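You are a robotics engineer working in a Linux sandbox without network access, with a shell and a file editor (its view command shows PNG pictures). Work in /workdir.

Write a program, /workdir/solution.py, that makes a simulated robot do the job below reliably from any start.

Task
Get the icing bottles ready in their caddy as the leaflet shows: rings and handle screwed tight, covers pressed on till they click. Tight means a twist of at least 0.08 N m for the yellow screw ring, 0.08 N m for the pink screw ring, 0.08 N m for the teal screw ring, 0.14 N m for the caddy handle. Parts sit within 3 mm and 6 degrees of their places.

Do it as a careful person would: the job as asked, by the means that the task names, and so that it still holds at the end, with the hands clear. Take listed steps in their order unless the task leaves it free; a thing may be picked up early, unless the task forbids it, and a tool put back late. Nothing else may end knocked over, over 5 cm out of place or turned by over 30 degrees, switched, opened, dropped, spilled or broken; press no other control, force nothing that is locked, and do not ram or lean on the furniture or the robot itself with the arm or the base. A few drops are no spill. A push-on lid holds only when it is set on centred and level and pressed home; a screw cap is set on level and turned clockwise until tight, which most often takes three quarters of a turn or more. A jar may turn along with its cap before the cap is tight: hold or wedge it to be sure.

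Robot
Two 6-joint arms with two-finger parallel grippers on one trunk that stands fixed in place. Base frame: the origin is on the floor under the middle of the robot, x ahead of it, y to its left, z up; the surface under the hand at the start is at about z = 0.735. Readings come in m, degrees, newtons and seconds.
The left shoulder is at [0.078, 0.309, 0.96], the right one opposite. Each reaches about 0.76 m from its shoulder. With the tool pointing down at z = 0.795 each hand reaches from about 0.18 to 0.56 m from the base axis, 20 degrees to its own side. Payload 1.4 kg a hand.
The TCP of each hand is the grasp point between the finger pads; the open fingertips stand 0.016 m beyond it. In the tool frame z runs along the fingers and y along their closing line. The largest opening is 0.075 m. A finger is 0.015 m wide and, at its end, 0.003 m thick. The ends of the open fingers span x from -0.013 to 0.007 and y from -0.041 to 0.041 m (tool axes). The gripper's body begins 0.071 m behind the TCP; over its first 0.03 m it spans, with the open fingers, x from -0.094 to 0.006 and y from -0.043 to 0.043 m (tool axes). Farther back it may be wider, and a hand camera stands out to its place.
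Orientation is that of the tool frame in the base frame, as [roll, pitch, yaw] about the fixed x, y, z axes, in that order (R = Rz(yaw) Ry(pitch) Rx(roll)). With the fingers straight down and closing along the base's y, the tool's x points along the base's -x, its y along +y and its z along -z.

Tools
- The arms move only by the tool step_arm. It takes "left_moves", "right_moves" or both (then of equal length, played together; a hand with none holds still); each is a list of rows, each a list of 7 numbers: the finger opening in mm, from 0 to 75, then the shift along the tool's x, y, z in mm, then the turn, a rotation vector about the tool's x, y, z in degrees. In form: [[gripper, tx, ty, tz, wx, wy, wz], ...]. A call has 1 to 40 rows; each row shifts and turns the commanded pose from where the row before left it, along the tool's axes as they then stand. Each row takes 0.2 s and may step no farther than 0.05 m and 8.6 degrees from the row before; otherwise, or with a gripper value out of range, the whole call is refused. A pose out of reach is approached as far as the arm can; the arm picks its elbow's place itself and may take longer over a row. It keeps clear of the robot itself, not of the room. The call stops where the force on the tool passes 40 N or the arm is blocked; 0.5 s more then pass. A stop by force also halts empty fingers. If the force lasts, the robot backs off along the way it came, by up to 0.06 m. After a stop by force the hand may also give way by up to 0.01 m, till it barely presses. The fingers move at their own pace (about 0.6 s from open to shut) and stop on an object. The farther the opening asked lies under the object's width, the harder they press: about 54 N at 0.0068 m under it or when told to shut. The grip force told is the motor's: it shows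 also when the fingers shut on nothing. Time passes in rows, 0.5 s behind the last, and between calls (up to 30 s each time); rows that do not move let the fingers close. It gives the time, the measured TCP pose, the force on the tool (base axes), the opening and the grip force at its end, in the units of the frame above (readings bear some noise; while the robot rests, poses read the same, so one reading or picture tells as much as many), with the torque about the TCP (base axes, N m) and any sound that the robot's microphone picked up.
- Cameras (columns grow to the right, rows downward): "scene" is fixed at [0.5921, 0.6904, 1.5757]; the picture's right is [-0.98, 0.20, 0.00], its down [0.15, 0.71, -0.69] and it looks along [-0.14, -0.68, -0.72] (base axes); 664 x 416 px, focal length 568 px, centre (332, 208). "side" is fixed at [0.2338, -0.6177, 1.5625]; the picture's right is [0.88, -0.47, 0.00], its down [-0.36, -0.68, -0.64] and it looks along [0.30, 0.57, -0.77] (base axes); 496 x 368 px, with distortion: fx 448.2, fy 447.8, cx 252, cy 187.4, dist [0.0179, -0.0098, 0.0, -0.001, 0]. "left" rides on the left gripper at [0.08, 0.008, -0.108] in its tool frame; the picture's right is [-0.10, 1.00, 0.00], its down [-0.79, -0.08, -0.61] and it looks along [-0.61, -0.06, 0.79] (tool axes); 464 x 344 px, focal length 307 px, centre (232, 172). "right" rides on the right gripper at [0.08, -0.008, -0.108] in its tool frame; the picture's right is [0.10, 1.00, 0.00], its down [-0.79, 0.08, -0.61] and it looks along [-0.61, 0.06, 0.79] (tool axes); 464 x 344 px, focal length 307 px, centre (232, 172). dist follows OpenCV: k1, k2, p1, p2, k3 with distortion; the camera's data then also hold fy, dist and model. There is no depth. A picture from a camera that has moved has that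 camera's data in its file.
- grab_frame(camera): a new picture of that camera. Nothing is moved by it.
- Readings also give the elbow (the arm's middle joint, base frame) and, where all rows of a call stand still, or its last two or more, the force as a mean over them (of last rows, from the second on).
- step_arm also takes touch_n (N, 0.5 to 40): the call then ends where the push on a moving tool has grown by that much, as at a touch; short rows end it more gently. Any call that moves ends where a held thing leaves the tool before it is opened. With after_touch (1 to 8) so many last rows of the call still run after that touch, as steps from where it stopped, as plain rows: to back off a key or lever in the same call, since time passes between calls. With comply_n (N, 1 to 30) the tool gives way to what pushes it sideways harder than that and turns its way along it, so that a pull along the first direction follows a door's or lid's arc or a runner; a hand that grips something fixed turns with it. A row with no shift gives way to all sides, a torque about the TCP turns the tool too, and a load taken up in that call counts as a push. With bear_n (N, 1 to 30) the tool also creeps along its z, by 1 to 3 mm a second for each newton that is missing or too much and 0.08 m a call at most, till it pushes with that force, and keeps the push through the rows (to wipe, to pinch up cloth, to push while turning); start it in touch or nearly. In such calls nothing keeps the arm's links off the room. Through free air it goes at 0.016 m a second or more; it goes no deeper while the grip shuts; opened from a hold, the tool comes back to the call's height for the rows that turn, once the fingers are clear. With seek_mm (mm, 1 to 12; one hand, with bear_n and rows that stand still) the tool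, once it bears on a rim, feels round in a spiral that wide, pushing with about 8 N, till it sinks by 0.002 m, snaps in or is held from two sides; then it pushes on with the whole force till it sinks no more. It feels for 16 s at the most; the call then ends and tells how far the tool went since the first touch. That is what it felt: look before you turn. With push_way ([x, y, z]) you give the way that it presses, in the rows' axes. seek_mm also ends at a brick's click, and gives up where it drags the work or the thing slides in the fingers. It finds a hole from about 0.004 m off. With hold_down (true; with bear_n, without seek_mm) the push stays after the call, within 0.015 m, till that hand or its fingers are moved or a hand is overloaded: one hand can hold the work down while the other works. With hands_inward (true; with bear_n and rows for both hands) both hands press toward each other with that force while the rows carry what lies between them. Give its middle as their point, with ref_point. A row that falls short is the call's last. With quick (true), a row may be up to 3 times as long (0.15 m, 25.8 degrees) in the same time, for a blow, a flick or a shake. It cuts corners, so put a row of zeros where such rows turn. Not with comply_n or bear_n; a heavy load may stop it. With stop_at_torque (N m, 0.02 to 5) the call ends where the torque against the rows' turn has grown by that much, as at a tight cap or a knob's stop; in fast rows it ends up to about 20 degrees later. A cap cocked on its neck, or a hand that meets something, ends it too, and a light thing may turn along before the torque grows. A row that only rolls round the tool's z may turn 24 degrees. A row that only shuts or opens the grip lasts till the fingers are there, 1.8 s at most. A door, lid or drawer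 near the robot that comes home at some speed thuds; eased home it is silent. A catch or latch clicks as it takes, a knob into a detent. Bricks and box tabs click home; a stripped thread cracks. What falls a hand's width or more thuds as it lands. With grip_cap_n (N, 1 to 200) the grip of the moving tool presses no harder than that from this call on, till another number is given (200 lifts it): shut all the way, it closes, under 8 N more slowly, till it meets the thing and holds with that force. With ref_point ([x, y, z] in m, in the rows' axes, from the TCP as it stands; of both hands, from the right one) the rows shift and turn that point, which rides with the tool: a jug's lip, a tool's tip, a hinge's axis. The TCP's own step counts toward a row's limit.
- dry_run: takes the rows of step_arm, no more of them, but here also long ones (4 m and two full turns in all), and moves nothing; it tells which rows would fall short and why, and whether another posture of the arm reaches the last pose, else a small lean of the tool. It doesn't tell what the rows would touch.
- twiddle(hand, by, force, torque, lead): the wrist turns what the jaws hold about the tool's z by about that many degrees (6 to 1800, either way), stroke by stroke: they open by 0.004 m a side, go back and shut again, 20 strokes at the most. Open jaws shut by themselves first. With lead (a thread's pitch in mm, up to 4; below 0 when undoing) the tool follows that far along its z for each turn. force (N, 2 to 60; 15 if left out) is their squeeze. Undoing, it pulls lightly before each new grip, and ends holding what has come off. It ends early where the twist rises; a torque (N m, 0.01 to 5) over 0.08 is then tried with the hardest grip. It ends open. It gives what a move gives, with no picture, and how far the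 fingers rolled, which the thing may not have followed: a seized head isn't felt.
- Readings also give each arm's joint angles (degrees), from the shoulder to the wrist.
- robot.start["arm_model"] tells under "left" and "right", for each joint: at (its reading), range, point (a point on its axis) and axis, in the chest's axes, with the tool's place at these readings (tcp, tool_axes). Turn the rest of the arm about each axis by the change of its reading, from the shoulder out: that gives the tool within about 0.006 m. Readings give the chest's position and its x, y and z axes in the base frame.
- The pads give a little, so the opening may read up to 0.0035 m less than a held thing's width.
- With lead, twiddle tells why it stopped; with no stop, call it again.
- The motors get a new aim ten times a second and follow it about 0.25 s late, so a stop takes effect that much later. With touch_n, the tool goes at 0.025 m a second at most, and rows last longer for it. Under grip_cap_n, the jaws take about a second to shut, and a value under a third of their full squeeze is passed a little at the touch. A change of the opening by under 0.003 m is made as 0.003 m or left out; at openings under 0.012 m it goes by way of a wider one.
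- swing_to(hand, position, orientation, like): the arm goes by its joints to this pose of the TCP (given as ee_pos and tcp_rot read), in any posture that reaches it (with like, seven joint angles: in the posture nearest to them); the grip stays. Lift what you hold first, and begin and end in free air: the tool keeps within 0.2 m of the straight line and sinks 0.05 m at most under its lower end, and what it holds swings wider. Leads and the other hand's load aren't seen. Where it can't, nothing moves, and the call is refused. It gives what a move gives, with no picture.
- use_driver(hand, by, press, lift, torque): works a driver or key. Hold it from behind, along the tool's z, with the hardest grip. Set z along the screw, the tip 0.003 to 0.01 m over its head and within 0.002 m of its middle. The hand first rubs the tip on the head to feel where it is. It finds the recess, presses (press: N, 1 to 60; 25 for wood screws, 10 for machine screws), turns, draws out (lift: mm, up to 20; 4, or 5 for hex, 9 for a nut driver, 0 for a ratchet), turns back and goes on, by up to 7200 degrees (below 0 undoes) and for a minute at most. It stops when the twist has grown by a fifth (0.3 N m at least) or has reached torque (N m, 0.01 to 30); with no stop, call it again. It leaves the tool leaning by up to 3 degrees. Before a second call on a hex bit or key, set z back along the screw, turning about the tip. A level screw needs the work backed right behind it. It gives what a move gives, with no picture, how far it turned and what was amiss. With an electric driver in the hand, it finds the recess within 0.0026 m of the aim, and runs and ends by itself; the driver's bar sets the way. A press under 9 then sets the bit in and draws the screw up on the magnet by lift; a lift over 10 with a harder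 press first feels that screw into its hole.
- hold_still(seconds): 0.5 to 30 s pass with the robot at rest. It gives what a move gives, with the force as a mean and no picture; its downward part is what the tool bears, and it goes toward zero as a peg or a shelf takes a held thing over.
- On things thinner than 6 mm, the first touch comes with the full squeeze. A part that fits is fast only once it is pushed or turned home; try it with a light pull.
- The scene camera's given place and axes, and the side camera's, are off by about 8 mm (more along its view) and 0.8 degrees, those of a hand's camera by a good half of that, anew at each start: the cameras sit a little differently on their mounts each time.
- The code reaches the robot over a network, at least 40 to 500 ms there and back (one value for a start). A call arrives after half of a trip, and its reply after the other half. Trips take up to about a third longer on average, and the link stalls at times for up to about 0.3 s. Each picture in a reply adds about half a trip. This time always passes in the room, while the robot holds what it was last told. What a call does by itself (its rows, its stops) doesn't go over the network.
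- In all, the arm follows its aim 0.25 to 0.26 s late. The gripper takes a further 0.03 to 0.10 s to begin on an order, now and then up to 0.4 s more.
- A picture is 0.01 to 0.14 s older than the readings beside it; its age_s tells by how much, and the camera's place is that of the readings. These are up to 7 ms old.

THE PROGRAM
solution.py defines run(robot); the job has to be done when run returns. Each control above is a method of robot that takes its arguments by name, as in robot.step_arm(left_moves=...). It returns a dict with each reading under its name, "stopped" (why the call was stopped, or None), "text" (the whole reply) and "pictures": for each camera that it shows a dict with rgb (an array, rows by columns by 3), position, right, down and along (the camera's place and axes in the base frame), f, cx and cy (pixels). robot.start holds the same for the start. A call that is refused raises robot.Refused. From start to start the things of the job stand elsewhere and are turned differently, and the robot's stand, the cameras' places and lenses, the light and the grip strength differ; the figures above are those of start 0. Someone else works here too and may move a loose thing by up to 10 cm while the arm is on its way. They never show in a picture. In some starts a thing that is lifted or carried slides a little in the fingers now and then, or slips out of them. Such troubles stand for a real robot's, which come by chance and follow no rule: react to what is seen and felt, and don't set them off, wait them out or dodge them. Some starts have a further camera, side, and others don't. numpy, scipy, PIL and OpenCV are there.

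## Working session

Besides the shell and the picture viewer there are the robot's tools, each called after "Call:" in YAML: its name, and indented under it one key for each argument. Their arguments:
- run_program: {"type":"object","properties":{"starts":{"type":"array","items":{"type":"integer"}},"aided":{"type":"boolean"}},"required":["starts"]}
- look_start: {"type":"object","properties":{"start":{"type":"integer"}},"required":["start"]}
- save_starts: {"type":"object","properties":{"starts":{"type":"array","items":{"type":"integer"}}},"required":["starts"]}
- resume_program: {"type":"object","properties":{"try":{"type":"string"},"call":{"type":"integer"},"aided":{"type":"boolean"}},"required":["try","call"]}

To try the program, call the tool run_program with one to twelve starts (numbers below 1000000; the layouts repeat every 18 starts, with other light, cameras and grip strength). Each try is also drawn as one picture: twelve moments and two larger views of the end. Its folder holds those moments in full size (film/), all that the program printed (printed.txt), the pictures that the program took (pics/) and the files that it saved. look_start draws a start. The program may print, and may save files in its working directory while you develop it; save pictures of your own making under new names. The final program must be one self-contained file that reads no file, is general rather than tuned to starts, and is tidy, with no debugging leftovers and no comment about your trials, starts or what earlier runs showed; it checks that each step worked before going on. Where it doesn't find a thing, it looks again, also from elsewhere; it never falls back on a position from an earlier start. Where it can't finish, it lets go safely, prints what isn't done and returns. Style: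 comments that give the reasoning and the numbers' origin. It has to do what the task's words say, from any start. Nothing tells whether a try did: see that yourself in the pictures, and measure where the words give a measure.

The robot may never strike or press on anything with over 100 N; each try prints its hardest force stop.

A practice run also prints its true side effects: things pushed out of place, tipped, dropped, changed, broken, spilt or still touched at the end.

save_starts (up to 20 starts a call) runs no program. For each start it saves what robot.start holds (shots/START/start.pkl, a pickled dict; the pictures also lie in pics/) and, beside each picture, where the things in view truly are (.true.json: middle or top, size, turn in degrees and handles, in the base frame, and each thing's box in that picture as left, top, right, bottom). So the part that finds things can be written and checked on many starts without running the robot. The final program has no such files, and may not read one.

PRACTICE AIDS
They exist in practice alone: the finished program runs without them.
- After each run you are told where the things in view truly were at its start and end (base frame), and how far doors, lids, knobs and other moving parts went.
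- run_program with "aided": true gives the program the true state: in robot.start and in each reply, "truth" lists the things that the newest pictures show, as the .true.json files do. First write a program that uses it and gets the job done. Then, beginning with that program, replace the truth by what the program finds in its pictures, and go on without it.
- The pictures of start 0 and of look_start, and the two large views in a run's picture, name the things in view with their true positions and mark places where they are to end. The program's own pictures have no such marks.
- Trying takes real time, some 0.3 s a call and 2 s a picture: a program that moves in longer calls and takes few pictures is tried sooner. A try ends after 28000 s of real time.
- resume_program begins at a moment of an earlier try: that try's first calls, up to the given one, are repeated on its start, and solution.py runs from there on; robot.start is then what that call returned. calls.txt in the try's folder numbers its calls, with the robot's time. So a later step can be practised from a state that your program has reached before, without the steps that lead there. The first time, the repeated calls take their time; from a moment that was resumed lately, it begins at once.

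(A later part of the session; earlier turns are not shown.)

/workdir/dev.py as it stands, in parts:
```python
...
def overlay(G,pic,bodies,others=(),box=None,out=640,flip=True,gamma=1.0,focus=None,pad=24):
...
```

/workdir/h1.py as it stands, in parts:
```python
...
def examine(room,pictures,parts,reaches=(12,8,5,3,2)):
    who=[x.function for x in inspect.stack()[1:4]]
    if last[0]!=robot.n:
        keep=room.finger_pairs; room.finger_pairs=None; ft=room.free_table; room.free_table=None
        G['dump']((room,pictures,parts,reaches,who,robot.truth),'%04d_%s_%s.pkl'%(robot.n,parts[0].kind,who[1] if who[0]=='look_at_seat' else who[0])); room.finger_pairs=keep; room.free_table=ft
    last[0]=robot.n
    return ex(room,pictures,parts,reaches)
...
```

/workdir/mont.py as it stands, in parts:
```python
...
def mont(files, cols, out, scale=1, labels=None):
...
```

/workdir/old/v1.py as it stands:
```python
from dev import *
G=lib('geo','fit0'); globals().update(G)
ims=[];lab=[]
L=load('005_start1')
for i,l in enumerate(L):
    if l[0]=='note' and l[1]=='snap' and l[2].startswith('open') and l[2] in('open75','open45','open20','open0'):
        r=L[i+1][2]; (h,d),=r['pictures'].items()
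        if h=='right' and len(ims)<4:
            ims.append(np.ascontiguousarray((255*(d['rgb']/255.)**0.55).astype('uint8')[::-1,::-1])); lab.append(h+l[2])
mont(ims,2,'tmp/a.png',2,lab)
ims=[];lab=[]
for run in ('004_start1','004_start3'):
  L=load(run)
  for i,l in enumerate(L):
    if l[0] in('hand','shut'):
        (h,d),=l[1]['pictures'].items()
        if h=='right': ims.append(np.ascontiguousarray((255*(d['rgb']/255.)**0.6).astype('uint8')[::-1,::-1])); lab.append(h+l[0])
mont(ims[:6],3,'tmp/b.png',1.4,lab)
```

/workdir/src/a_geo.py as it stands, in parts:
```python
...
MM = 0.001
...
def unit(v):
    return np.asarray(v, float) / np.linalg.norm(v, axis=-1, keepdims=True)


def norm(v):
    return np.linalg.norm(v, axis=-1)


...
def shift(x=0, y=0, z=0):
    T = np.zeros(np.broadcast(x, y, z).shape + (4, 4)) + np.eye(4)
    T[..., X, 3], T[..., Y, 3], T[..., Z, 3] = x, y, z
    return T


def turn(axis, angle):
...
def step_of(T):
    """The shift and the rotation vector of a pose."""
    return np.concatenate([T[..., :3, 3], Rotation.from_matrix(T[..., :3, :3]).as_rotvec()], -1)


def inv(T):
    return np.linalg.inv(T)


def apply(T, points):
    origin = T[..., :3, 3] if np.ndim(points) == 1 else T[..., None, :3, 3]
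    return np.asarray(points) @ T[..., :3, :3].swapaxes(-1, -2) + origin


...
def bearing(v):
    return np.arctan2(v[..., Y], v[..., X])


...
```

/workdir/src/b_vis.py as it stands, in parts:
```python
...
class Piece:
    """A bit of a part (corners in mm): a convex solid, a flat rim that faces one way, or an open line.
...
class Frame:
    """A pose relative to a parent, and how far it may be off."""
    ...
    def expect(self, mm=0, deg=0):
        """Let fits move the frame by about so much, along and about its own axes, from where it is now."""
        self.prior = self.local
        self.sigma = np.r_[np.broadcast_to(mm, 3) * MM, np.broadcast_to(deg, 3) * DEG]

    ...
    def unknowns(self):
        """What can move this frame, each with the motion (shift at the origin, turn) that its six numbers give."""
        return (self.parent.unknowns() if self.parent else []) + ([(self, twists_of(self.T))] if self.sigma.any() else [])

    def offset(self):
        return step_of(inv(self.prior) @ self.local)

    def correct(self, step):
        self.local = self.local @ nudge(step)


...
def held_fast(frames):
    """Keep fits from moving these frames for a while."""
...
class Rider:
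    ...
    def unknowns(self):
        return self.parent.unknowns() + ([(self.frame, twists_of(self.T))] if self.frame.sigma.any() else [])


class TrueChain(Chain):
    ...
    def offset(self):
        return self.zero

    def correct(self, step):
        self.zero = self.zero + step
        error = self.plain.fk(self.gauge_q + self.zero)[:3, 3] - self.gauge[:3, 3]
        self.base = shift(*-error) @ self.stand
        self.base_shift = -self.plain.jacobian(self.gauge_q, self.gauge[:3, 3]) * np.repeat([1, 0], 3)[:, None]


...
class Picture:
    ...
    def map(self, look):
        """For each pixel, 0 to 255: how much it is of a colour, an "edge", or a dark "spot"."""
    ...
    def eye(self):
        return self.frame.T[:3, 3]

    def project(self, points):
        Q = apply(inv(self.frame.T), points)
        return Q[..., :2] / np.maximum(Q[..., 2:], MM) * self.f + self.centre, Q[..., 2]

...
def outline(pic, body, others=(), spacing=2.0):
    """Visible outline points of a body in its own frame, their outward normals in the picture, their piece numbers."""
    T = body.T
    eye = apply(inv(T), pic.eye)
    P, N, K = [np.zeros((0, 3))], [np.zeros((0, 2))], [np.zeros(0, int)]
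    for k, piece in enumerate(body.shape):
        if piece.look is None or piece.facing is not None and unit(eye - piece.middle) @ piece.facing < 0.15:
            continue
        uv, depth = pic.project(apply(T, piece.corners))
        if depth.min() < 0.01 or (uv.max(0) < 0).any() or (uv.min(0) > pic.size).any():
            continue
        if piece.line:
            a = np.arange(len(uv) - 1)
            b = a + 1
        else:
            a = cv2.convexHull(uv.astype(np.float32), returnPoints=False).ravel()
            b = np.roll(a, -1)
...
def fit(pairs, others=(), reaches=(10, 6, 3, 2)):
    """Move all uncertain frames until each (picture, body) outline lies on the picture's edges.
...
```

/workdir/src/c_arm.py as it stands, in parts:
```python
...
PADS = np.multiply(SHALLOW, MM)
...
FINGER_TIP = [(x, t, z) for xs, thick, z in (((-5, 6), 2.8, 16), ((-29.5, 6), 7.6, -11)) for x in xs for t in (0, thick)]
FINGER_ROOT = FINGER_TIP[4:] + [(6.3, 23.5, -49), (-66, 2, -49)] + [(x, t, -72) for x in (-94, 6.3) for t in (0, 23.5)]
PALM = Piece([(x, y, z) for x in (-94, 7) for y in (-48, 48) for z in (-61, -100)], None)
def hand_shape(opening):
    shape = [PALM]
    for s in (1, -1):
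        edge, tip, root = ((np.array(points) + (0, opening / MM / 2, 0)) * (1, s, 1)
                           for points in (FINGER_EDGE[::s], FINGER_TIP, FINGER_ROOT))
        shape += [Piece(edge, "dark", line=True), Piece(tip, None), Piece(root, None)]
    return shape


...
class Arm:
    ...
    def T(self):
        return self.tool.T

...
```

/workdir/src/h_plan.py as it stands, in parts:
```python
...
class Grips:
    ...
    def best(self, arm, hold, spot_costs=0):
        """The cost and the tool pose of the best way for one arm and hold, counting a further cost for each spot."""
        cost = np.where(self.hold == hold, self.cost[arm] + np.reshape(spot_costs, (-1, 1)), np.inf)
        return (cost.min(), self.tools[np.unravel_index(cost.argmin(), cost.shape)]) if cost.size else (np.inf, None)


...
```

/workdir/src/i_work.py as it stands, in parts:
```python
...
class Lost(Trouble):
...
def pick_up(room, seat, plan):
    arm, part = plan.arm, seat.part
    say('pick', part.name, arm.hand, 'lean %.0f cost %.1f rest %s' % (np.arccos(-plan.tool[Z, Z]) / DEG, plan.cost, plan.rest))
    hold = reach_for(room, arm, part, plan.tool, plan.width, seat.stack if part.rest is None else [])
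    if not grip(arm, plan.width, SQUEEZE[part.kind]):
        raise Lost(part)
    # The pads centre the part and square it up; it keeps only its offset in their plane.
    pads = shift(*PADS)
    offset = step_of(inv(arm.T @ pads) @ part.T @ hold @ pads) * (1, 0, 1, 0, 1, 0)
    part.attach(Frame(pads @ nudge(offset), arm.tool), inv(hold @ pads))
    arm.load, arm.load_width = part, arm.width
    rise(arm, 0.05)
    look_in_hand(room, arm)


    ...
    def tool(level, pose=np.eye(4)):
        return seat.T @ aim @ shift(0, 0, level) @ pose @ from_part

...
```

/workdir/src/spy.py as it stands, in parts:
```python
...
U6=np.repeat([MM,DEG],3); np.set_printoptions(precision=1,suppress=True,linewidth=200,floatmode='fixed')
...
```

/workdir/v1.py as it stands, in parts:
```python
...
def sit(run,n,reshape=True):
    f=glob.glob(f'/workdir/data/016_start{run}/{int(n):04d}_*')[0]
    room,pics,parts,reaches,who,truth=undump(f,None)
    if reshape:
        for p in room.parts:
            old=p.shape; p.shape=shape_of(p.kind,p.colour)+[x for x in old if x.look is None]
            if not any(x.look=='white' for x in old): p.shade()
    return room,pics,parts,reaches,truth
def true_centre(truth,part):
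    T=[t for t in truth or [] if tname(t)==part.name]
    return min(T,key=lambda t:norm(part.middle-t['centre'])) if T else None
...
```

View /workdir/tmp/a.png

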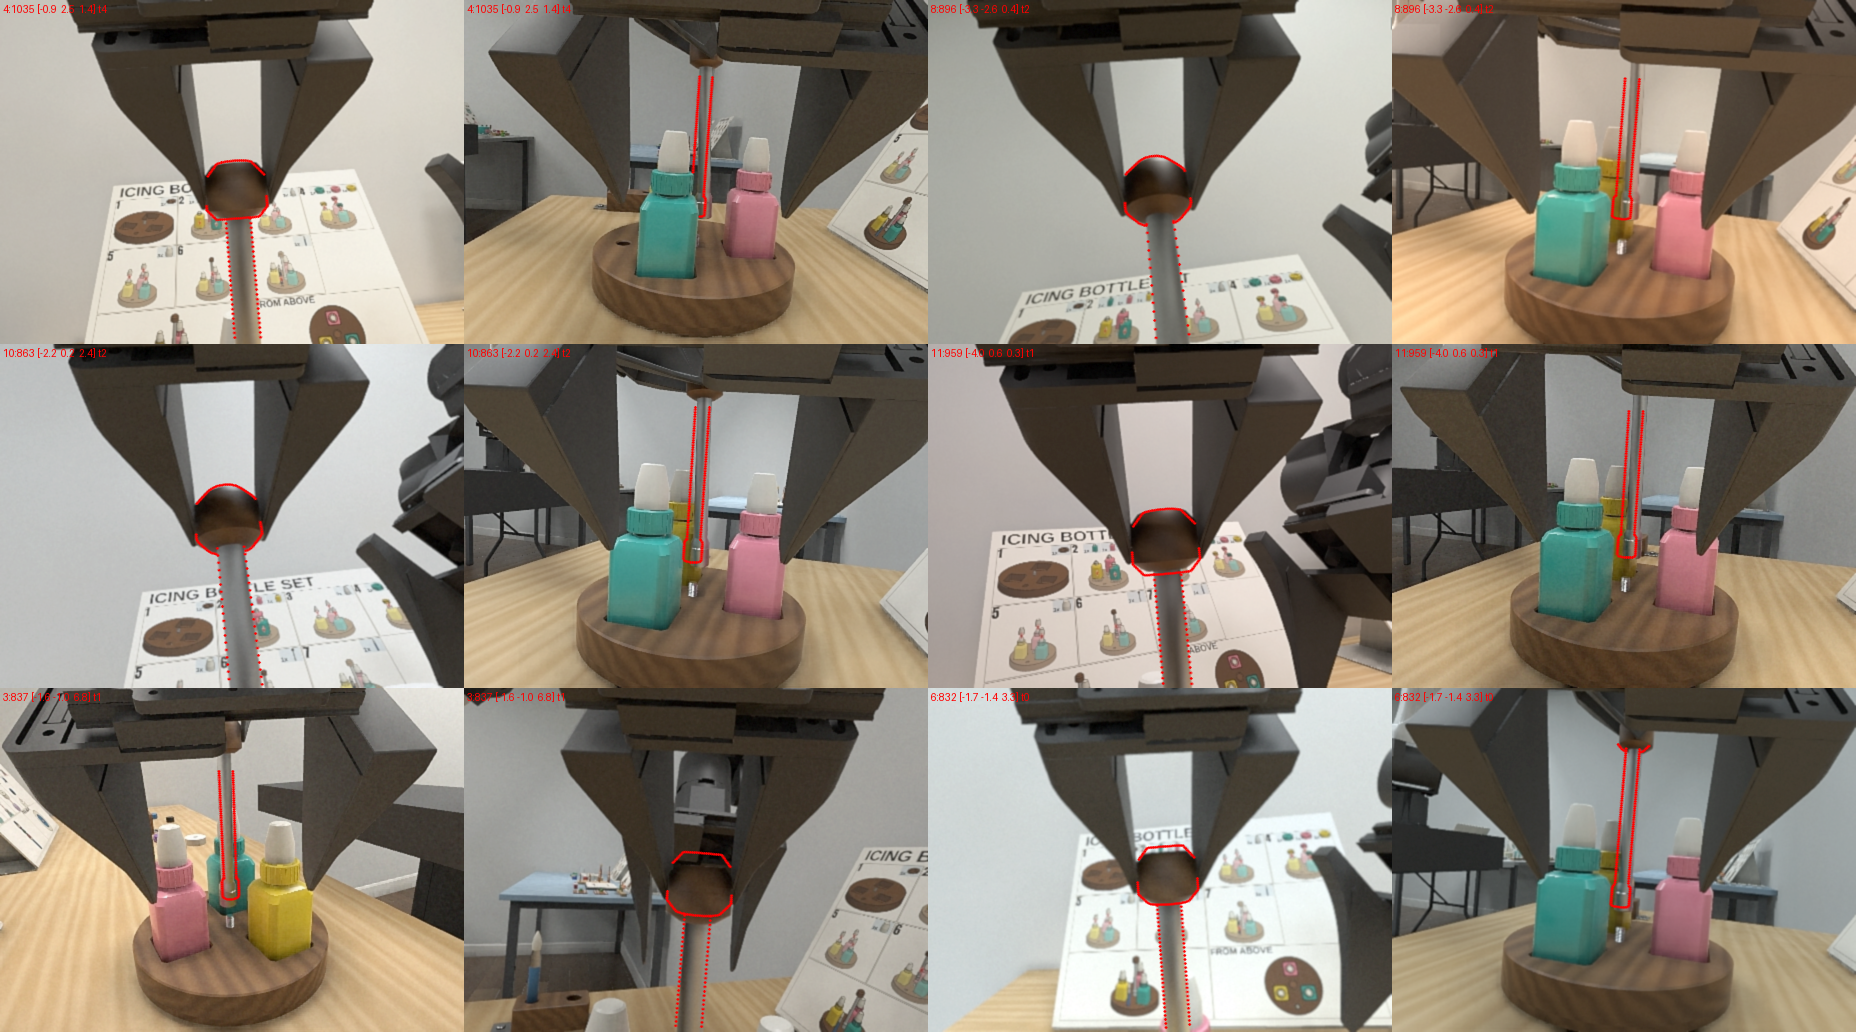

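```bash
cd /workdir; cat > v3.py <<'E'
# list of in-hand situations with the pickup's grip pose; errors relative to the caddy
from v1 import *
def cases():
    for run in (0,1,3,4,5,6,7,8,9,10,11,12):
        fs=sorted(glob.glob(f'data/016_start{run}/*.pkl')); prev=''; first=None; k=0
        for f in fs:
            n,kind,who=os.path.basename(f)[:-4].split('_',2)
            if who=='look_in_hand' and prev=='reach_for': first=int(n); k=0
            if who=='hover' and first and k<3: yield run,int(n),kind,first,k; k+=1
            prev=who
def err(room,part,truth):
    t=true_centre(truth,part); c=true_centre(truth,room.parts[0])
    if not t or not c: return np.full(4,np.nan)
    d=(part.middle-t['centre']-(room.parts[0].middle-c['centre'])*(1,1,0))/MM
    return np.r_[d,np.degrees(np.arccos(min(1,part.T[2,2])))-t['tilt']]
if __name__=='__main__':
    E={}
    for run,n,kind,first,k in cases():
        if k: continue
        g=sit(run,first)[2][0].parent.local
        room,pics,parts,reaches,truth=sit(run,n); part=parts[0]; arm=[a for a in room.arms if a.load][0]
        examine(room,pics,parts[1:]); e1=err(room,part,truth)
        part.parent.local=g; e0=err(room,part,truth); h=bearing(arm.T[:3,Y])-math.pi/2; R=turn(Z,-h)[:3,:3]
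        E.setdefault(kind,[]).append(np.r_[run,n,R@e0[:3],e0[3],R@e1[:3],e1[3]])
    for kind,e in E.items():
        e=np.array(e); print(kind,len(e),'pickup mean',np.nanmean(e[:,2:6],0),'sd',np.nanstd(e[:,2:6],0),'| in hand mean',np.nanmean(e[:,6:],0),'sd',np.nanstd(e[:,6:],0))
        for r in e:
            if max(norm(r[2:5]),abs(r[5]))>5 or kind in('handle','brush'): print('    ',r)
E
time python3 v3.py
```

```text
bottle 36 pickup mean [1.1 0.2 0.1 0.1] sd [0.9 0.6 1.1 0.5] | in hand mean [ 0.8  0.2 -0.0  0.1] sd [0.7 0.6 1.0 0.5]
     [ 11.0 197.0  -0.8  -0.1   5.0   2.0  -0.3  -0.0   4.5   2.5]
nozzle 36 pickup mean [-0.7 -0.0  0.3  0.0] sd [2.4 0.5 1.2 1.0] | in hand mean [-0.2 -0.1  0.4 -0.5] sd [1.9 0.5 0.9 1.3]
     [  0.0 395.0  -1.2  -0.0   1.8   5.0  -0.2   0.1   2.2   3.8]
     [  9.0 242.0  -9.2  -0.3  -1.1  -0.1  -5.0  -0.4   0.1  -2.4]
ring 36 pickup mean [ 0.5 -0.1 -0.7  0.1] sd [1.0 0.5 0.9 0.4] | in hand mean [ 0.5 -0.1 -0.9 -0.3] sd [1.1 0.5 1.0 0.9]
cover 31 pickup mean [ 1.1 -0.1 -0.3 -0.3] sd [1.3 0.5 0.9 0.9] | in hand mean [-0.4 -0.1 -0.4 -1.6] sd [1.1 0.4 0.7 1.4]
handle 6 pickup mean [-1.9  0.7  3.0  0.6] sd [2.0 1.3 2.2 1.0] | in hand mean [-3.0  0.5  2.4 -1.5] sd [1.3 1.6 2.2 1.2]
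     [  3.0 837.0  -5.7   0.8   6.7   2.7  -1.9   1.6   6.8  -0.9]
     [   4.0 1035.0    0.6    2.7    2.8   -0.0   -1.4    3.1    1.4   -3.6]
     [  6.0 832.0  -1.8  -0.7   3.9   0.4  -2.4  -0.9   3.3   0.3]
     [  8.0 896.0  -2.2  -1.2  -0.7  -0.3  -4.6  -1.5   0.4  -1.8]
     [ 10.0 863.0   0.1   1.6   3.0   0.4  -3.1   0.8   2.4  -1.9]
     [ 11.0 959.0  -2.5   1.1   2.3   0.4  -4.7   0.1   0.3  -0.8]
brush 8 pickup mean [1.0 0.1 0.0 0.4] sd [1.3 0.7 2.3 1.0] | in hand mean [-0.5  0.1  1.2  2.1] sd [0.7 0.7 0.4 0.8]
     [   3.0 1033.0    1.9    0.7   -5.1   -0.8   -0.1    0.6    0.9    3.7]
     [   3.0 1162.0    0.4   -0.8    1.1    1.8    0.1   -0.6    0.8    1.9]
     [   3.0 1242.0    0.3    0.7    1.7    1.8    0.3    0.7    1.0    1.5]
     [   3.0 1299.0    2.6   -0.5    0.9   -0.3   -0.1   -0.5    1.3    2.9]
     [  6.0 955.0   3.0   1.0  -2.6  -0.9  -0.6   1.2   0.5   2.1]
     [  6.0 991.0   0.3   0.1   1.2   0.2  -1.3   0.1   1.6   0.9]
     [   6.0 1026.0   -1.1    0.5    0.9    0.2   -2.0    0.5    1.6    1.9]
     [   6.0 1092.0    0.0   -0.8    1.9    1.4   -0.0   -0.8    1.8    1.8]
real	0m21.639s
user	0m21.197s
sys	0m0.238s
```

```bash
cd /workdir; sed -i 's/if max(norm(r\[2:5\]),abs(r\[5\]))>5 or kind in(.handle.,.brush.)/if kind=="nozzle" and max(norm(r[2:5]),abs(r[5]))>2.2/' v3.py; python3 v3.py | grep -A14 nozzle; grep -n -A14 "step 3" runs/016_start9/say.txt | cut -c1-200 | head -30
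```

```text
nozzle 36 pickup mean [-0.7 -0.0  0.3  0.0] sd [2.4 0.5 1.2 1.0] | in hand mean [-0.2 -0.1  0.4 -0.5] sd [1.9 0.5 0.9 1.3]
     [  0.0 327.0  -2.7   0.6  -1.6  -0.3  -3.1   0.4   0.3  -0.9]
     [  0.0 395.0  -1.2  -0.0   1.8   5.0  -0.2   0.1   2.2   3.8]
     [  4.0 253.0   2.4  -0.6   0.5   0.8   2.5  -0.7   0.9   0.6]
     [  4.0 292.0  -3.3   0.5   0.1  -0.1  -2.0   0.6   0.0  -0.2]
     [  4.0 331.0  -4.2   0.3  -0.9  -0.7  -1.9   0.2   0.2  -1.2]
     [  5.0 254.0  -2.6   0.0   0.1  -0.5  -1.9   0.1  -0.3  -0.4]
     [  5.0 325.0  -3.4  -0.4   0.6  -0.7  -2.3  -0.2   1.5  -0.4]
     [  6.0 242.0  -3.0  -0.4  -1.7   0.4  -3.7  -0.6  -1.3   2.0]
     [  6.0 276.0  -2.9  -0.2   0.6   0.6   0.7  -0.7   0.9  -1.2]
     [  8.0 278.0   0.6   0.8   4.6   0.1   2.0   0.6   0.9  -1.1]
     [  9.0 242.0  -9.2  -0.3  -1.1  -0.1  -5.0  -0.4   0.1  -2.4]
     [  9.0 403.0   2.6  -1.4  -0.3  -0.6   2.7  -1.5  -0.7  -2.0]
     [  9.0 438.0  -2.4  -0.4   0.6   0.3  -2.3  -0.3   0.8   0.5]
     [ 10.0 250.0  -2.3  -0.3  -0.5   0.2  -1.9  -0.4   0.1  -0.3]
65:== step 3 nozzle t 394 call 224
66-pick nozzle right lean 40 cost 2.1 rest None
67-   fit@226 noz 0.47(135) fix [ 0.5 -0.1  0.7] | err [-0.4 -1.2 -0.1] y-49 t0 foot 0
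68-   fit@228 noz 0.57(114) fix [ 0.7 -0.1  0.9] | err [-0.2 -1.1 -0.1] y-49 t0 foot 0
69-  at [ 0.8 -0.4  1.3] [-0.8 -0.2  0.8]
70-  grip width 17.5 of 17.9 force 26.8
71-   fit@233 noz 0.50(68) fix [ 0.7 -0.1  0.9] | err [-2.5 -1.7 -0.0] y-40 t1 foot 48
72-  in hand [-4.2 -0.1  1.6 -0.1  2.3  0.1] width 17.5 0.46
73-  lead 0 [1.5 inf]
74-  watch d 0.30 angle 92 elev 16 free 24 cost 4.3 1
75-   fit@242 noz 0.12(29)/0.51(70) cad 0.35(74)/0.00(0) bot 0.29(108)/0.42(141) fix [ 0.3  0.4 -0.2] [ 0.2 -0.8 -0.2] | err [-2.8 -4.4  0.1] y-40 t12 foot 126
76-  over [ 1.6 -1.1 17.4 -1.2  1.3  0.0] grip [ 0.3 -0.1 -0.2  0.0  1.5 -0.0]
77-   fit@245 noz 0.16(28)/0.48(74) cad 0.35(74)/0.00(0) bot 0.28(108)/0.37(132) fix [ 0.4  0.2 -0.1] [ 0.2 -1.0 -0.5] | err [-3.5 -5.1 -0.6] y-40 t13 foot 115
78-  over [-1.8 -3.1  6.4 -1.9  2.6 -0.6] grip [ 0.8 -0.0 -0.6  0.0  2.3 -0.0]
79-   fit@248 noz 0.19(29)/0.46(76) cad 0.36(74)/0.00(0) bot 0.29(100)/0.45(117) fix [ 0.3 -0.1  0.0] [-0.3 -0.6 -0.9] | err [-3.2 -6.1 -1.1] y-39 t16 foot 111
```

```bash
cd /workdir; cat > v4.py <<'E'
from v3 import *
for run,n,kind,first,k in cases():
    if k or kind!=sys.argv[1]: continue
    fs=sorted(glob.glob(f'data/016_start{run}/*.pkl')); i=[int(os.path.basename(f)[:4]) for f in fs].index(first)
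    room,pics,parts,reaches,truth=sit(run,int(os.path.basename(fs[i-1])[:4])); examine(room,pics,parts,reaches); t=true_centre(truth,parts[0]); e00=(parts[0].middle-t['centre'])/MM
    room,pics,parts,reaches,truth=sit(run,first); part=parts[0]; g=part.parent.local; arm=[a for a in room.arms if a.load][0]; t=true_centre(truth,part)
    h=bearing(arm.T[:3,Y])-math.pi/2; R=turn(Z,-h)[:3,:3]; e0=R@((part.middle-t['centre'])/MM-e00); lean=np.degrees(np.arccos(-arm.T[2,2]))
    room,pics,parts,reaches,truth=sit(run,n); part=parts[0]; arm=[a for a in room.arms if a.load][0]
    examine(room,pics,parts[1:]); part.parent.local=g; e1=err(room,part,truth); h=bearing(arm.T[:3,Y])-math.pi/2; R1=turn(Z,-h)[:3,:3]
    print(run,first,arm.hand[0],'lean %.0f'%lean,'table',R@e00,'grip',step_of(inv(shift(*PADS))@g)[[0,2]]/MM,'lifted',e0,t['tilt'],'hover',R1@e1[:3],'w %.1f'%(arm.width/MM))
E
python3 v4.py nozzle
```

```text
0 318 r lean 36 table [-1.4 -1.2 -0.2] grip [4.7 0.8] lifted [-1.7  0.3 -2.4] 1 hover [-2.7  0.6 -1.6] w 17.5
0 387 r lean 44 table [-0.2 -0.9 -0.1] grip [ 0.3 -1.8] lifted [ 0.4  0.6 -0.5] 5 hover [-1.2 -0.0  1.8] w 17.3
0 428 l lean 31 table [ 0.6  0.1 -0.3] grip [ 0.8 -0.1] lifted [-0.6 -0.0 -0.4] 1 hover [-0.7  0.2  1.0] w 17.3
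1 232 l lean 16 table [ 1.0 -0.8 -0.1] grip [-2.0 -0.1] lifted [ 0.0  0.7 -0.5] 1 hover [ 1.9 -0.3  0.7] w 17.3
1 264 r lean 11 table [ 0.2 -0.7 -0.1] grip [-1.4 -0.2] lifted [-0.4  0.7 -0.5] 1 hover [ 1.4  0.8 -0.3] w 17.5
1 308 r lean 0 table [ 0.1 -0.9 -0.1] grip [1.3 2.1] lifted [-0.2  1.1 -0.7] 0 hover [ 1.0 -0.4  0.3] w 17.5
3 227 r lean 8 table [ 1.2 -0.5 -0.2] grip [ 1.0 -0.3] lifted [ 0.2  0.7 -0.1] 0 hover [ 0.1 -0.0  0.8] w 17.3
3 267 l lean 4 table [ 1.3  1.1 -0.1] grip [-0.7 -1.1] lifted [-0.6 -0.4 -0.7] 1 hover [ 1.4  0.5 -0.6] w 17.3
3 303 l lean 20 table [-1.3  0.3 -0.2] grip [ 0.1 -0.1] lifted [-0.9 -0.8 -0.3] 0 hover [-0.9  0.2  0.3] w 17.3
4 244 r lean 48 table [-0.0 -0.2 -0.2] grip [-0.6 -0.5] lifted [ 0.8 -0.7 -0.1] 1 hover [ 2.4 -0.6  0.5] w 17.3
4 285 l lean 27 table [-1.5 -0.3  0.1] grip [-0.8 -1.1] lifted [-1.9 -0.2 -0.4] 0 hover [-3.3  0.5  0.1] w 17.5
4 322 r lean 28 table [-0.1 -0.6 -0.1] grip [-1.8 -1.2] lifted [-3.7  0.8  0.2] 0 hover [-4.2  0.3 -0.9] w 17.7
5 247 r lean 48 table [-1.3  0.8 -0.1] grip [2.8 0.9] lifted [-0.4 -0.1 -0.8] 0 hover [-2.6  0.0  0.1] w 17.4
5 282 l lean 8 table [ 0.6 -0.7 -0.1] grip [ 0.4 -1.2] lifted [-0.4  0.9  0.2] 0 hover [ 0.4  0.6 -0.8] w 17.4
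5 318 r lean 40 table [ 0.2 -0.6 -0.1] grip [ 0.2 -0.2] lifted [-0.3  0.7  0.2] 0 hover [-3.4 -0.4  0.6] w 17.1
6 235 r lean 43 table [-2.3  1.8 -0.2] grip [-1.8 -0.5] lifted [ 0.2  0.0 -0.4] 1 hover [-3.0 -0.4 -1.7] w 20.2
6 269 r lean 31 table [ 0.6  1.4 -0.2] grip [-2.5 -1.2] lifted [-1.4  0.8 -0.4] 3 hover [-2.9 -0.2  0.6] w 19.8
6 301 l lean 1 table [ 0.2  0.2 -0.1] grip [-0.5  1.5] lifted [ 0.2  0.9 -1.1] 1 hover [-0.3 -0.5  0.4] w 17.3
7 240 r lean 5 table [-0.9  0.8 -0.1] grip [-0.4 -2.0] lifted [ 0.1 -0.4 -0.8] 0 hover [-0.4  0.4  1.7] w 17.4
7 273 r lean 4 table [1.5 0.9 0.1] grip [-1.5 -1.7] lifted [-0.0 -1.7 -0.2] 0 hover [ 1.6 -0.1  0.0] w 17.3
7 308 r lean 20 table [-0.5  0.9 -0.2] grip [ 0.9 -2.0] lifted [0.7 0.1 0.1] 1 hover [0.6 0.0 0.3] w 19.9
8 271 l lean 40 table [-0.9 -0.6 -0.2] grip [-1.7 -1.4] lifted [ 0.7 -1.2 -1.2] 1 hover [0.6 0.8 4.6] w 17.3
8 311 l lean 16 table [-0.6 -1.5 -0.4] grip [1.4 0.8] lifted [ 0.8  0.1 -0.5] 0 hover [-1.1 -0.2  0.8] w 17.4
8 362 l lean 4 table [ 0.7  0.6 -0.2] grip [-0.6 -1.7] lifted [-0.5 -0.1 -0.2] 0 hover [ 1.0 -0.4  0.0] w 17.4
9 233 r lean 40 table [-0.9 -0.8 -0.1] grip [-0.8 -0.8] lifted [-6.5  1.2 -0.4] 1 hover [-9.2 -0.3 -1.1] w 17.5
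9 396 l lean 0 table [ 1.0  1.0 -0.0] grip [-0.7 -0.1] lifted [ 0.6 -1.5 -1.1] 0 hover [ 2.6 -1.4 -0.3] w 17.5
9 432 r lean 51 table [-2.4  0.0 -0.3] grip [2.2 0.3] lifted [-0.1  0.3 -0.1] 1 hover [-2.4 -0.4  0.6] w 17.3
10 241 r lean 36 table [-1.6  0.9 -0.0] grip [-0.9 -1.4] lifted [-0.5  0.6 -0.5] 1 hover [-2.3 -0.3 -0.5] w 19.7
10 276 r lean 8 table [ 0.1  0.6 -0.1] grip [-0.4  0.3] lifted [-0.1 -1.1 -0.6] 0 hover [ 1.2 -1.1  3.5] w 17.0
10 317 l lean 4 table [ 0.5  1.1 -0.1] grip [0.4 0.4] lifted [ 0.7 -0.1 -0.2] 0 hover [1.4 0.5 0.5] w 17.5
11 296 r lean 32 table [ 0.3 -0.0 -0.1] grip [ 0.2 -0.5] lifted [-0.4  0.3 -1.7] 1 hover [ 0.6  0.2 -2.0] w 19.8
11 339 r lean 23 table [-2.3  0.6  0.0] grip [-2.4 -2.0] lifted [-2.0  0.6 -0.5] 1 hover [-4.0 -0.1  1.0] w 17.5
11 382 r lean 20 table [-0.6  0.9 -0.0] grip [3.1 2.4] lifted [ 0.4 -1.0 -0.5] 0 hover [ 0.4 -0.7  0.4] w 17.3
12 253 r lean 4 table [ 0.5 -0.1  0.0] grip [-0.8 -0.2] lifted [-0.8  0.2 -1.0] 1 hover [ 1.2  0.2 -0.7] w 17.3
12 293 r lean 0 table [ 0.2 -0.0 -0.0] grip [-0.8 -0.7] lifted [ 0.3  0.6 -1.2] 1 hover [-0.2 -0.5  1.0] w 17.3
12 341 r lean 4 table [ 0.1 -0.0 -0.0] grip [ 0.5 -2.5] lifted [ 1.5  0.5 -0.9] 0 hover [0.7 0.9 0.5] w 17.3
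```

```bash
cd /workdir; cat > v5.py <<'E'
from v3 import *
import time
def state_of(pairs): return [(u,u.local) for pic,b in pairs for u,_ in pic.frame.unknowns()+b.unknowns()]
def locate(room,pics,part,context,sw=2.5,base=0.12,pw=0.5,reach=(8,5,3,2),multi=True):
    grip=part.parent; others=room.parts+[a.tool for a in room.arms]
    grip.expect((2.5,0.3,2.5),(0.7,sw,0.7))
    ctx=[(p,b) for b in context for p in pics]; own=[(p,part) for p in pics]
    if ctx: fit(ctx,others,(12,8,5,3))
    L=norm(apply(part.local,part.balls[:,:3])).max()+0.02
    steps=[np.zeros(6)]+[np.eye(6)[a]*s*MM/(L if a==4 else 1) for a in (0,2,4) for s in ((-4,4,-8,8)+((-12,12) if a==4 else ()))]*multi
    st=state_of(own); best=(-1e9,)
    for step in steps:
        for u,l in st: u.local=l
        grip.correct(step)
        with held_fast([p.frame.parent for p in pics]+[a.tool for a in room.arms if not a.load]):
            S=np.concatenate(fit(own,others,reach))
        z=grip.offset()/grip.sigma
        score=(S-base).sum()-pw*np.sum(np.log1p(z**2/4)*4)
        if score>best[0]: best=(score,grip.local)
    grip.local=best[1]
    S=fit(own+ctx,others,(3,2))
    return best[0],[(s.mean() if len(s) else 0,len(s)) for s in S[:len(pics)]]
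def rel(room,part,truth,arm):
    e=err(room,part,truth); h=bearing(arm.T[:3,Y])-math.pi/2; return np.r_[turn(Z,-h)[:3,:3]@e[:3],e[3]]
if __name__=='__main__':
    kw=eval('dict(%s)'%(sys.argv[2] if len(sys.argv)>2 else '')); E={}; t0=time.time()
    for run,n,kind,first,k in cases():
        if kind not in sys.argv[1] or k>1: continue
        g=sit(run,first)[2][0].parent.local
        room,pics,parts,reaches,truth=sit(run,n); part=parts[0]; arm=[a for a in room.arms if a.load][0]
        part.parent.local=g; r=locate(room,pics,part,parts[1:],**kw); e=rel(room,part,truth,arm); E.setdefault(kind,[]).append(e)
        if norm(e[:2])>2.2 or abs(e[2])>2.5 or abs(e[3])>3.5: print(kind,'%d:%d'%(run,n),e,'score %.0f'%r[0],' '.join('%.2f(%d)'%x for x in r[1]),'grip',(part.parent.offset()/U6)[[0,2,4]])
    for kind,e in E.items(): print(kind,len(e),'mean',np.nanmean(e,0),'sd',np.nanstd(e,0).round(2).tolist())
    print('%.0f s'%(time.time()-t0))
E
python3 v5.py nozzle,handle > tmp/o1 & python3 v5.py ring,cover,brush > tmp/o2; wait; cat tmp/o1 tmp/o2
```

```text
nozzle 0:395 [-1.2  0.1 -0.3  4.6] score 38 0.38(23) 0.51(95) grip [1.9 0.7 0.4]
nozzle 0:398 [-1.1 -0.6 -0.3  4.6] score 39 0.37(23) 0.51(95) grip [2.0 0.6 0.6]
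handle 3:837 [-3.3  0.4  3.3  0.4] score 72 0.51(131) 0.30(138) grip [ 3.1  1.5 -2.5]
nozzle 4:292 [-2.9  0.6  0.3 -0.2] score 32 0.46(90) 0.22(22) grip [-0.5  0.3  0.1]
handle 4:1035 [ 0.3  2.9  2.3 -0.4] score 85 0.36(144) 0.50(132) grip [0.6 0.2 0.3]
nozzle 5:325 [-2.7 -0.3  0.1 -0.5] score 29 0.30(26) 0.43(81) grip [-0.1  0.4 -0.2]
nozzle 5:328 [-2.2 -0.5 -0.4 -0.6] score 26 0.30(27) 0.39(84) grip [-0.1  0.4 -0.1]
nozzle 6:242 [-3.1 -0.8 -0.7 -0.5] score 45 0.37(26) 0.58(90) grip [-0.8 -0.4  0.9]
nozzle 6:276 [-2.1 -0.8  0.5 -0.7] score 42 0.35(22) 0.48(106) grip [-0.3  0.5  1.3]
handle 6:832 [-0.2 -1.0  2.6  0.2] score 74 0.38(140) 0.37(165) grip [-0.1  1.4 -0.1]
nozzle 7:285 [ 2.4 -0.4 -1.1 -2.1] score 37 0.22(23) 0.62(70) grip [-0.3  1.0  1.8]
nozzle 9:242 [-4.0 -0.4  0.1 -1.0] score 21 0.11(29) 0.57(67) grip [-4.0  3.1  0.9]
nozzle 9:245 [-4.1 -0.4 -0.3 -0.8] score 24 0.13(28) 0.60(67) grip [-4.0  3.0  0.8]
nozzle 9:438 [-2.8 -0.4  0.8  0.7] score 44 0.25(24) 0.55(94) grip [ 0.0 -0.4 -0.4]
nozzle 9:441 [-2.2  0.6  1.1  0.2] score 42 0.15(24) 0.57(92) grip [-0.1 -0.3 -0.5]
nozzle 72 mean [-0.3 -0.0  0.4 -0.2] sd [1.36, 0.52, 0.49, 1.26]
handle 12 mean [-0.6  0.3  1.6 -0.1] sd [0.96, 1.31, 1.03, 0.46]
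48 s
cover 4:877 [ 2.5 -0.2 -1.3  1.2] score 45 0.20(36) 0.62(89) grip [ 0.8 -1.1 -1.9]
ring 6:472 [ 2.6  0.2 -2.0 -0.7] score 56 0.50(139) 0.20(43) grip [-0.4  1.3 -0.9]
ring 72 mean [ 0.2 -0.0 -0.4 -0.1] sd [0.67, 0.53, 0.51, 0.48]
cover 62 mean [-0.2 -0.1 -0.6 -0.0] sd [0.81, 0.53, 0.63, 0.88]
brush 16 mean [0.5 0.4 0.4 0.2] sd [0.77, 0.52, 1.29, 0.69]
94 s
```

```bash
cd /workdir; cat > v6.py <<'E'
from v5 import *
C={(r,n):f for r,n,k,f,_ in cases()}; ims=[];lab=[]
for a in sys.argv[1:]:
    run,n=map(int,a.split(':')); g=sit(run,C[run,n])[2][0].parent.local
    room,pics,parts,reaches,truth=sit(run,n); part=parts[0]; arm=[a for a in room.arms if a.load][0]
    part.parent.local=g; r=locate(room,pics,part,parts[1:]); e=rel(room,part,truth,arm)
    for pic in pics:
        c=pic.project(part.middle)[0]; w=0.085*pic.f/norm(pic.eye-part.middle)
        ims.append(overlay(G,pic,parts[:1]+parts[2:]+[arm.tool],room.parts+[x.tool for x in room.arms],(c[0]-w/2,c[1]-w*0.62,w,w),380,gamma=0.7)); lab.append('%s %s'%(a,e))
mont(ims,4,'tmp/a.png',1,lab)
E
python3 v6.py 9:242 6:242 4:292 5:325 9:438 0:395
```

```text
(no output)
```

View /workdir/tmp/a.png

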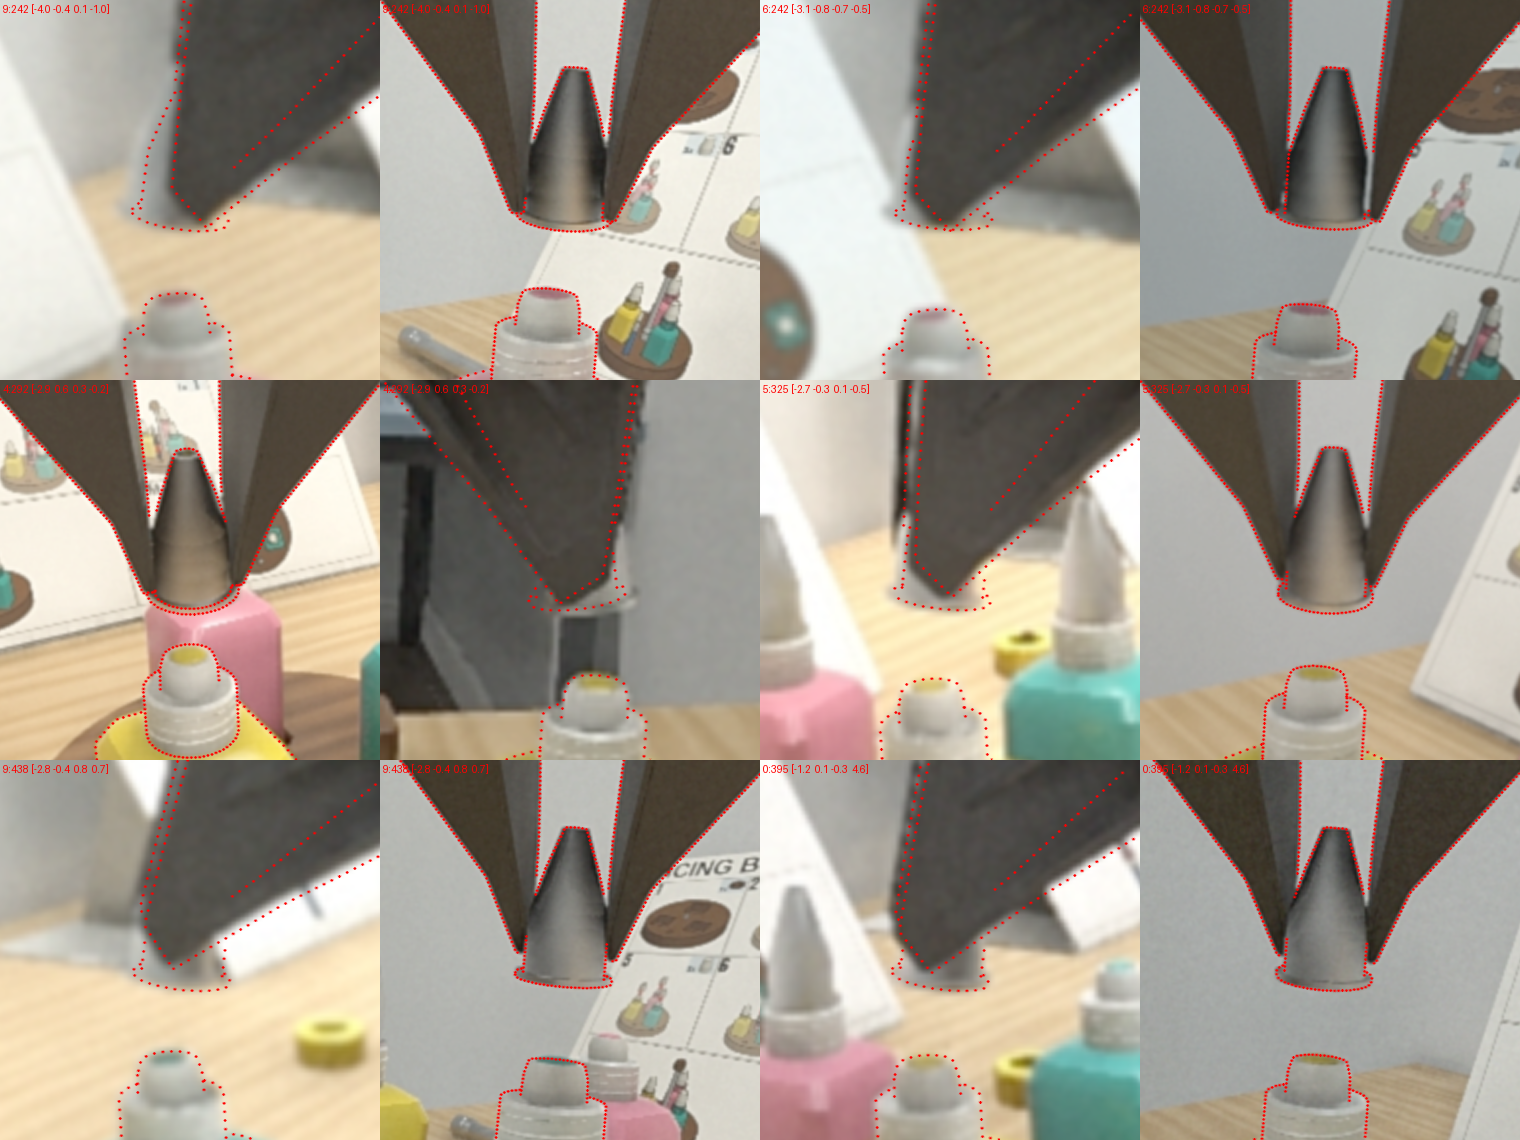

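```bash
cd /workdir; cat > v7.py <<'E'
from v5 import *
def fingers(opening,tip=FINGER_TIP,root=FINGER_ROOT):
    return [Piece((np.array(p,float)+(0,opening/MM/2,0))*(1,s,1),'dark') for s in (1,-1) for p in (tip,root)]+[PALM]
if __name__=='__main__':
    ims=[];lab=[]
    for a in sys.argv[1:]:
        run,n=map(int,a.split(':'))
        room,pics,parts,reaches,truth=sit(run,n); part=parts[0]; arm=[a for a in room.arms if a.load][0]
        examine(room,pics,parts[1:]); pic=[p for p in pics if p.frame.parent is not arm.tool][0]; own=[p for p in pics if p is not pic][0]
        body=Frame(np.eye(4),arm.tool,fingers(arm.width)); arm.tool.expect(2,0.3)
        S=fit([(pic,body)]+[(p,b) for p in pics for b in parts[1:]],room.parts,(8,5,3,2))
        c=pic.project(apply(arm.T,(-0.015,0,-0.02)))[0]; w=0.11*pic.f/norm(pic.eye-part.middle)
        ims.append(overlay(G,pic,[body],room.parts,(c[0]-w/2,c[1]-w/2,w,w),500,gamma=0.6)); lab.append('%s %.2f %s d%.2f'%(a,S[0].mean(),arm.tool.local[:3,3]/MM,norm(pic.eye-part.middle)))
    mont(ims,3,'tmp/a.png',1,lab)
E
python3 v7.py 9:242 6:242 4:292 5:325 1:240 3:235 2>&1 | tail -3; ls data/016_start1 data/016_start3 | grep nozzle_hover | head -20 | tr '\n' ' '
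```

```text
    f=glob.glob(f'/workdir/data/016_start{run}/{int(n):04d}_*')[0]
      ~~~~~~~~~~~~~~~~~~~~~~~~~~~~~~~~~~~~~~~~~~~~~~~~~~~~~~~~~^^^
IndexError: list index out of range
0239_nozzle_hover.pkl 0242_nozzle_hover.pkl 0274_nozzle_hover.pkl 0277_nozzle_hover.pkl 0280_nozzle_hover.pkl 0315_nozzle_hover.pkl 0318_nozzle_hover.pkl 0236_nozzle_hover.pkl 0239_nozzle_hover.pkl 0275_nozzle_hover.pkl 0278_nozzle_hover.pkl 0309_nozzle_hover.pkl 0312_nozzle_hover.pkl 
```

```bash
cd /workdir; python3 v7.py 9:242 6:242 4:292 5:325 1:239 3:236
```

```text
(no output)
```

View /workdir/tmp/a.png

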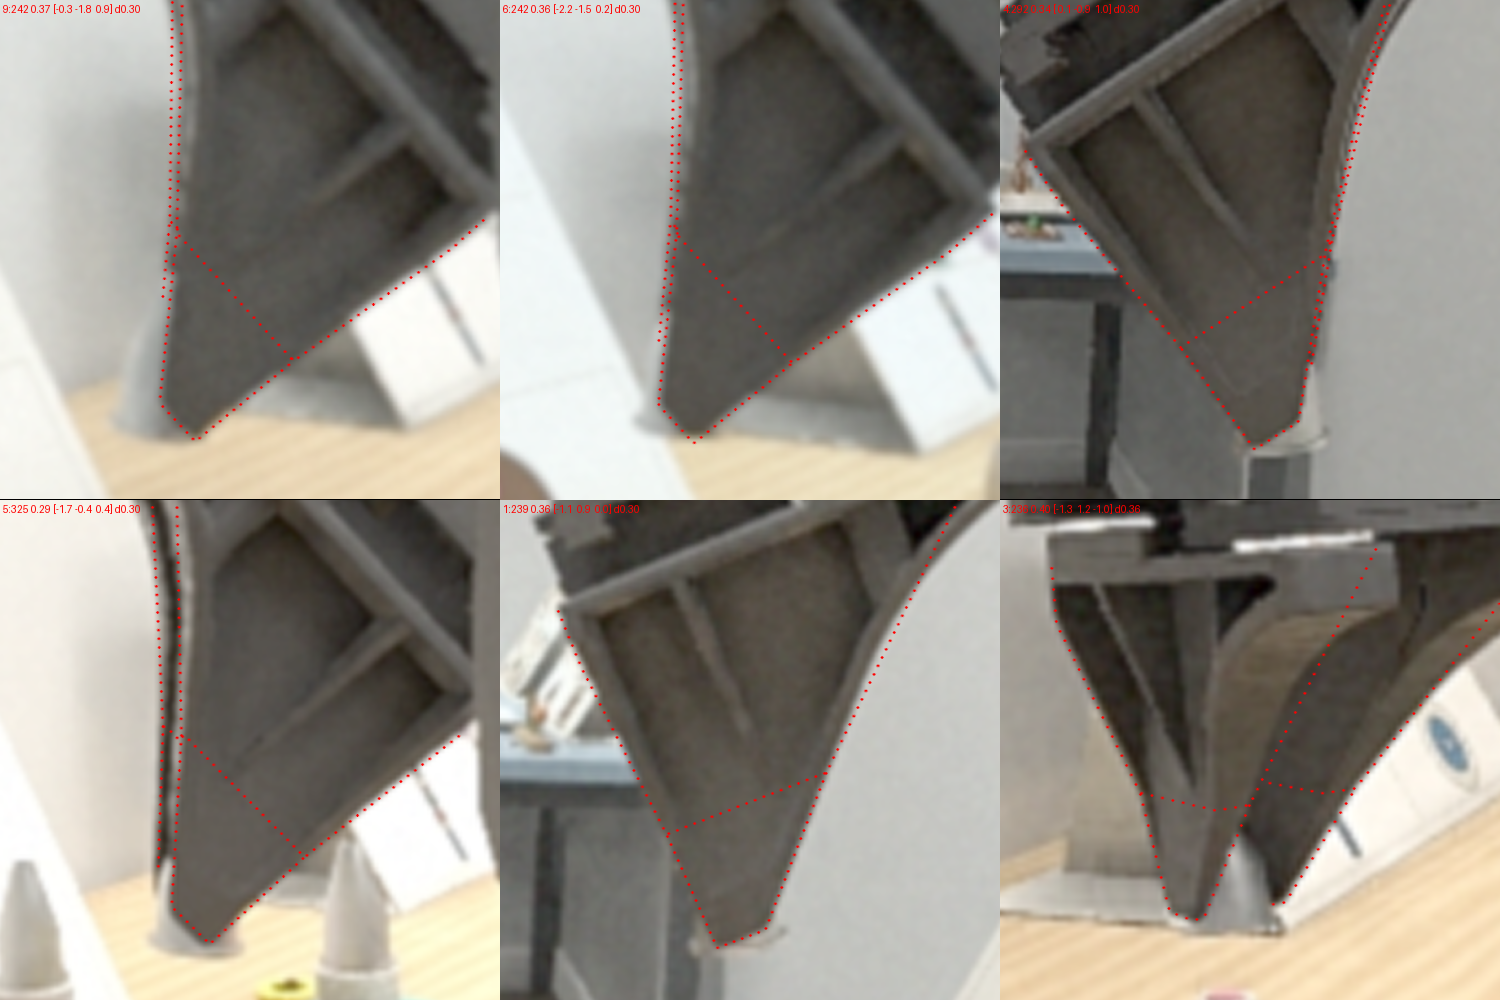

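```bash
cd /workdir; python3 - <<'E'
import re
p='src/b_vis.py'; s=open(p).read()
s=s.replace('''        if piece.look is None or piece.facing is not None and unit(eye - piece.middle) @ piece.facing < 0.15:
            continue
''','''        # Lines are the edges of a hand as its own camera sees them.
        if (piece.look is None or piece.line != (body in pic.hiders)
                or piece.facing is not None and unit(eye - piece.middle) @ piece.facing < 0.15):
            continue
''')
open(p,'w').write(s)
p='src/c_arm.py'; s=open(p).read()
s=s.replace('''FINGER_ROOT = FINGER_TIP[4:] + [(6.3, 23.5, -49), (-66, 2, -49)] + [(x, t, -72) for x in (-94, 6.3) for t in (0, 23.5)]''',
'''FINGER_ROOT = ([(x, t, -10) for x in (-29, 6.3) for t in (-0.3, 7.9)] + [(6.3, 23.5, -49), (-66, 2, -49)]
               + [(x, t, -72) for x in (-94, 6.3) for t in (-0.3, 23.5)])''')
s=s.replace('Piece(tip, None), Piece(root, None)','Piece(tip, "dark"), Piece(root, None)')
open(p,'w').write(s)
p='v1.py'; s=open(p).read()
s=s.replace("    if reshape:\n","    if reshape:\n        for a in room.arms: a.tool.shape=hand_shape(a.width)\n")
open(p,'w').write(s)
p='v5.py'; s=open(p).read()
s=s.replace("multi=True):","multi=True,fing=True,ts=1.5,gs=2.5):").replace("grip.expect((2.5,0.3,2.5)","grip.parent.expect(ts,0.15); grip.expect((gs,0.3,gs)")
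s=s.replace("own=[(p,part) for p in pics]\n","own=[(p,part) for p in pics]\n    if fing: ctx+=[(p,grip.parent) for p in pics if p.frame.parent is not grip.parent]\n")
s=s.replace("fit(ctx,others,(12,8,5,3))","fit(ctx,others,(12,8,5,3,2))")
open(p,'w').write(s)
E
python3 v5.py nozzle > tmp/o1 & python3 v5.py nozzle "reach=(4,3,2),pw=0.3" > tmp/o2; wait; cat tmp/o1 tmp/o2
```

```text
nozzle 0:395 [-0.6  0.2 -0.6  3.6] score 45 0.43(23) 0.51(95) grip [2.4 0.1 1.5]
nozzle 1:239 [ 2.5 -0.5 -0.1 -1.1] score 36 0.56(82) 0.13(21) grip [ 0.3 -0.1 -0.1]
nozzle 1:242 [ 3.5 -0.1 -1.3 -2.0] score 38 0.59(81) 0.16(22) grip [-0.5  1.2  1.0]
nozzle 9:242 [-3.1 -0.6 -0.1 -1.2] score 33 0.25(29) 0.58(67) grip [-4.0  3.0  1.1]
nozzle 9:245 [-2.7 -0.7 -0.3 -1.1] score 34 0.18(29) 0.61(67) grip [-4.0  3.1  1.1]
nozzle 72 mean [-0.1 -0.0  0.2 -0.1] sd [1.07, 0.49, 0.56, 1.17]
43 s
nozzle 0:395 [-0.6  0.3 -0.6  3.6] score 45 0.43(23) 0.52(95) grip [2.4 0.1 1.4]
nozzle 1:239 [ 2.6 -0.5 -0.1 -1.1] score 37 0.56(82) 0.12(21) grip [ 0.3 -0.0 -0.1]
nozzle 8:281 [ 2.8  0.3  0.1 -0.6] score 28 0.46(84) 0.08(29) grip [2.0 3.6 0.8]
nozzle 9:242 [-3.1 -0.6 -0.1 -1.2] score 31 0.24(29) 0.59(67) grip [-4.0  3.0  1.1]
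nozzle 9:245 [-2.9 -0.7 -0.3 -1.2] score 35 0.21(29) 0.60(67) grip [-3.9  3.0  1.2]
nozzle 10:324 [ 2.4  0.3 -0.2 -1.0] score 40 0.50(74) 0.47(32) grip [-0.7  0.7  1.2]
nozzle 72 mean [ 0.0 -0.0  0.2 -0.1] sd [1.1, 0.48, 0.52, 1.13]
37 s
```

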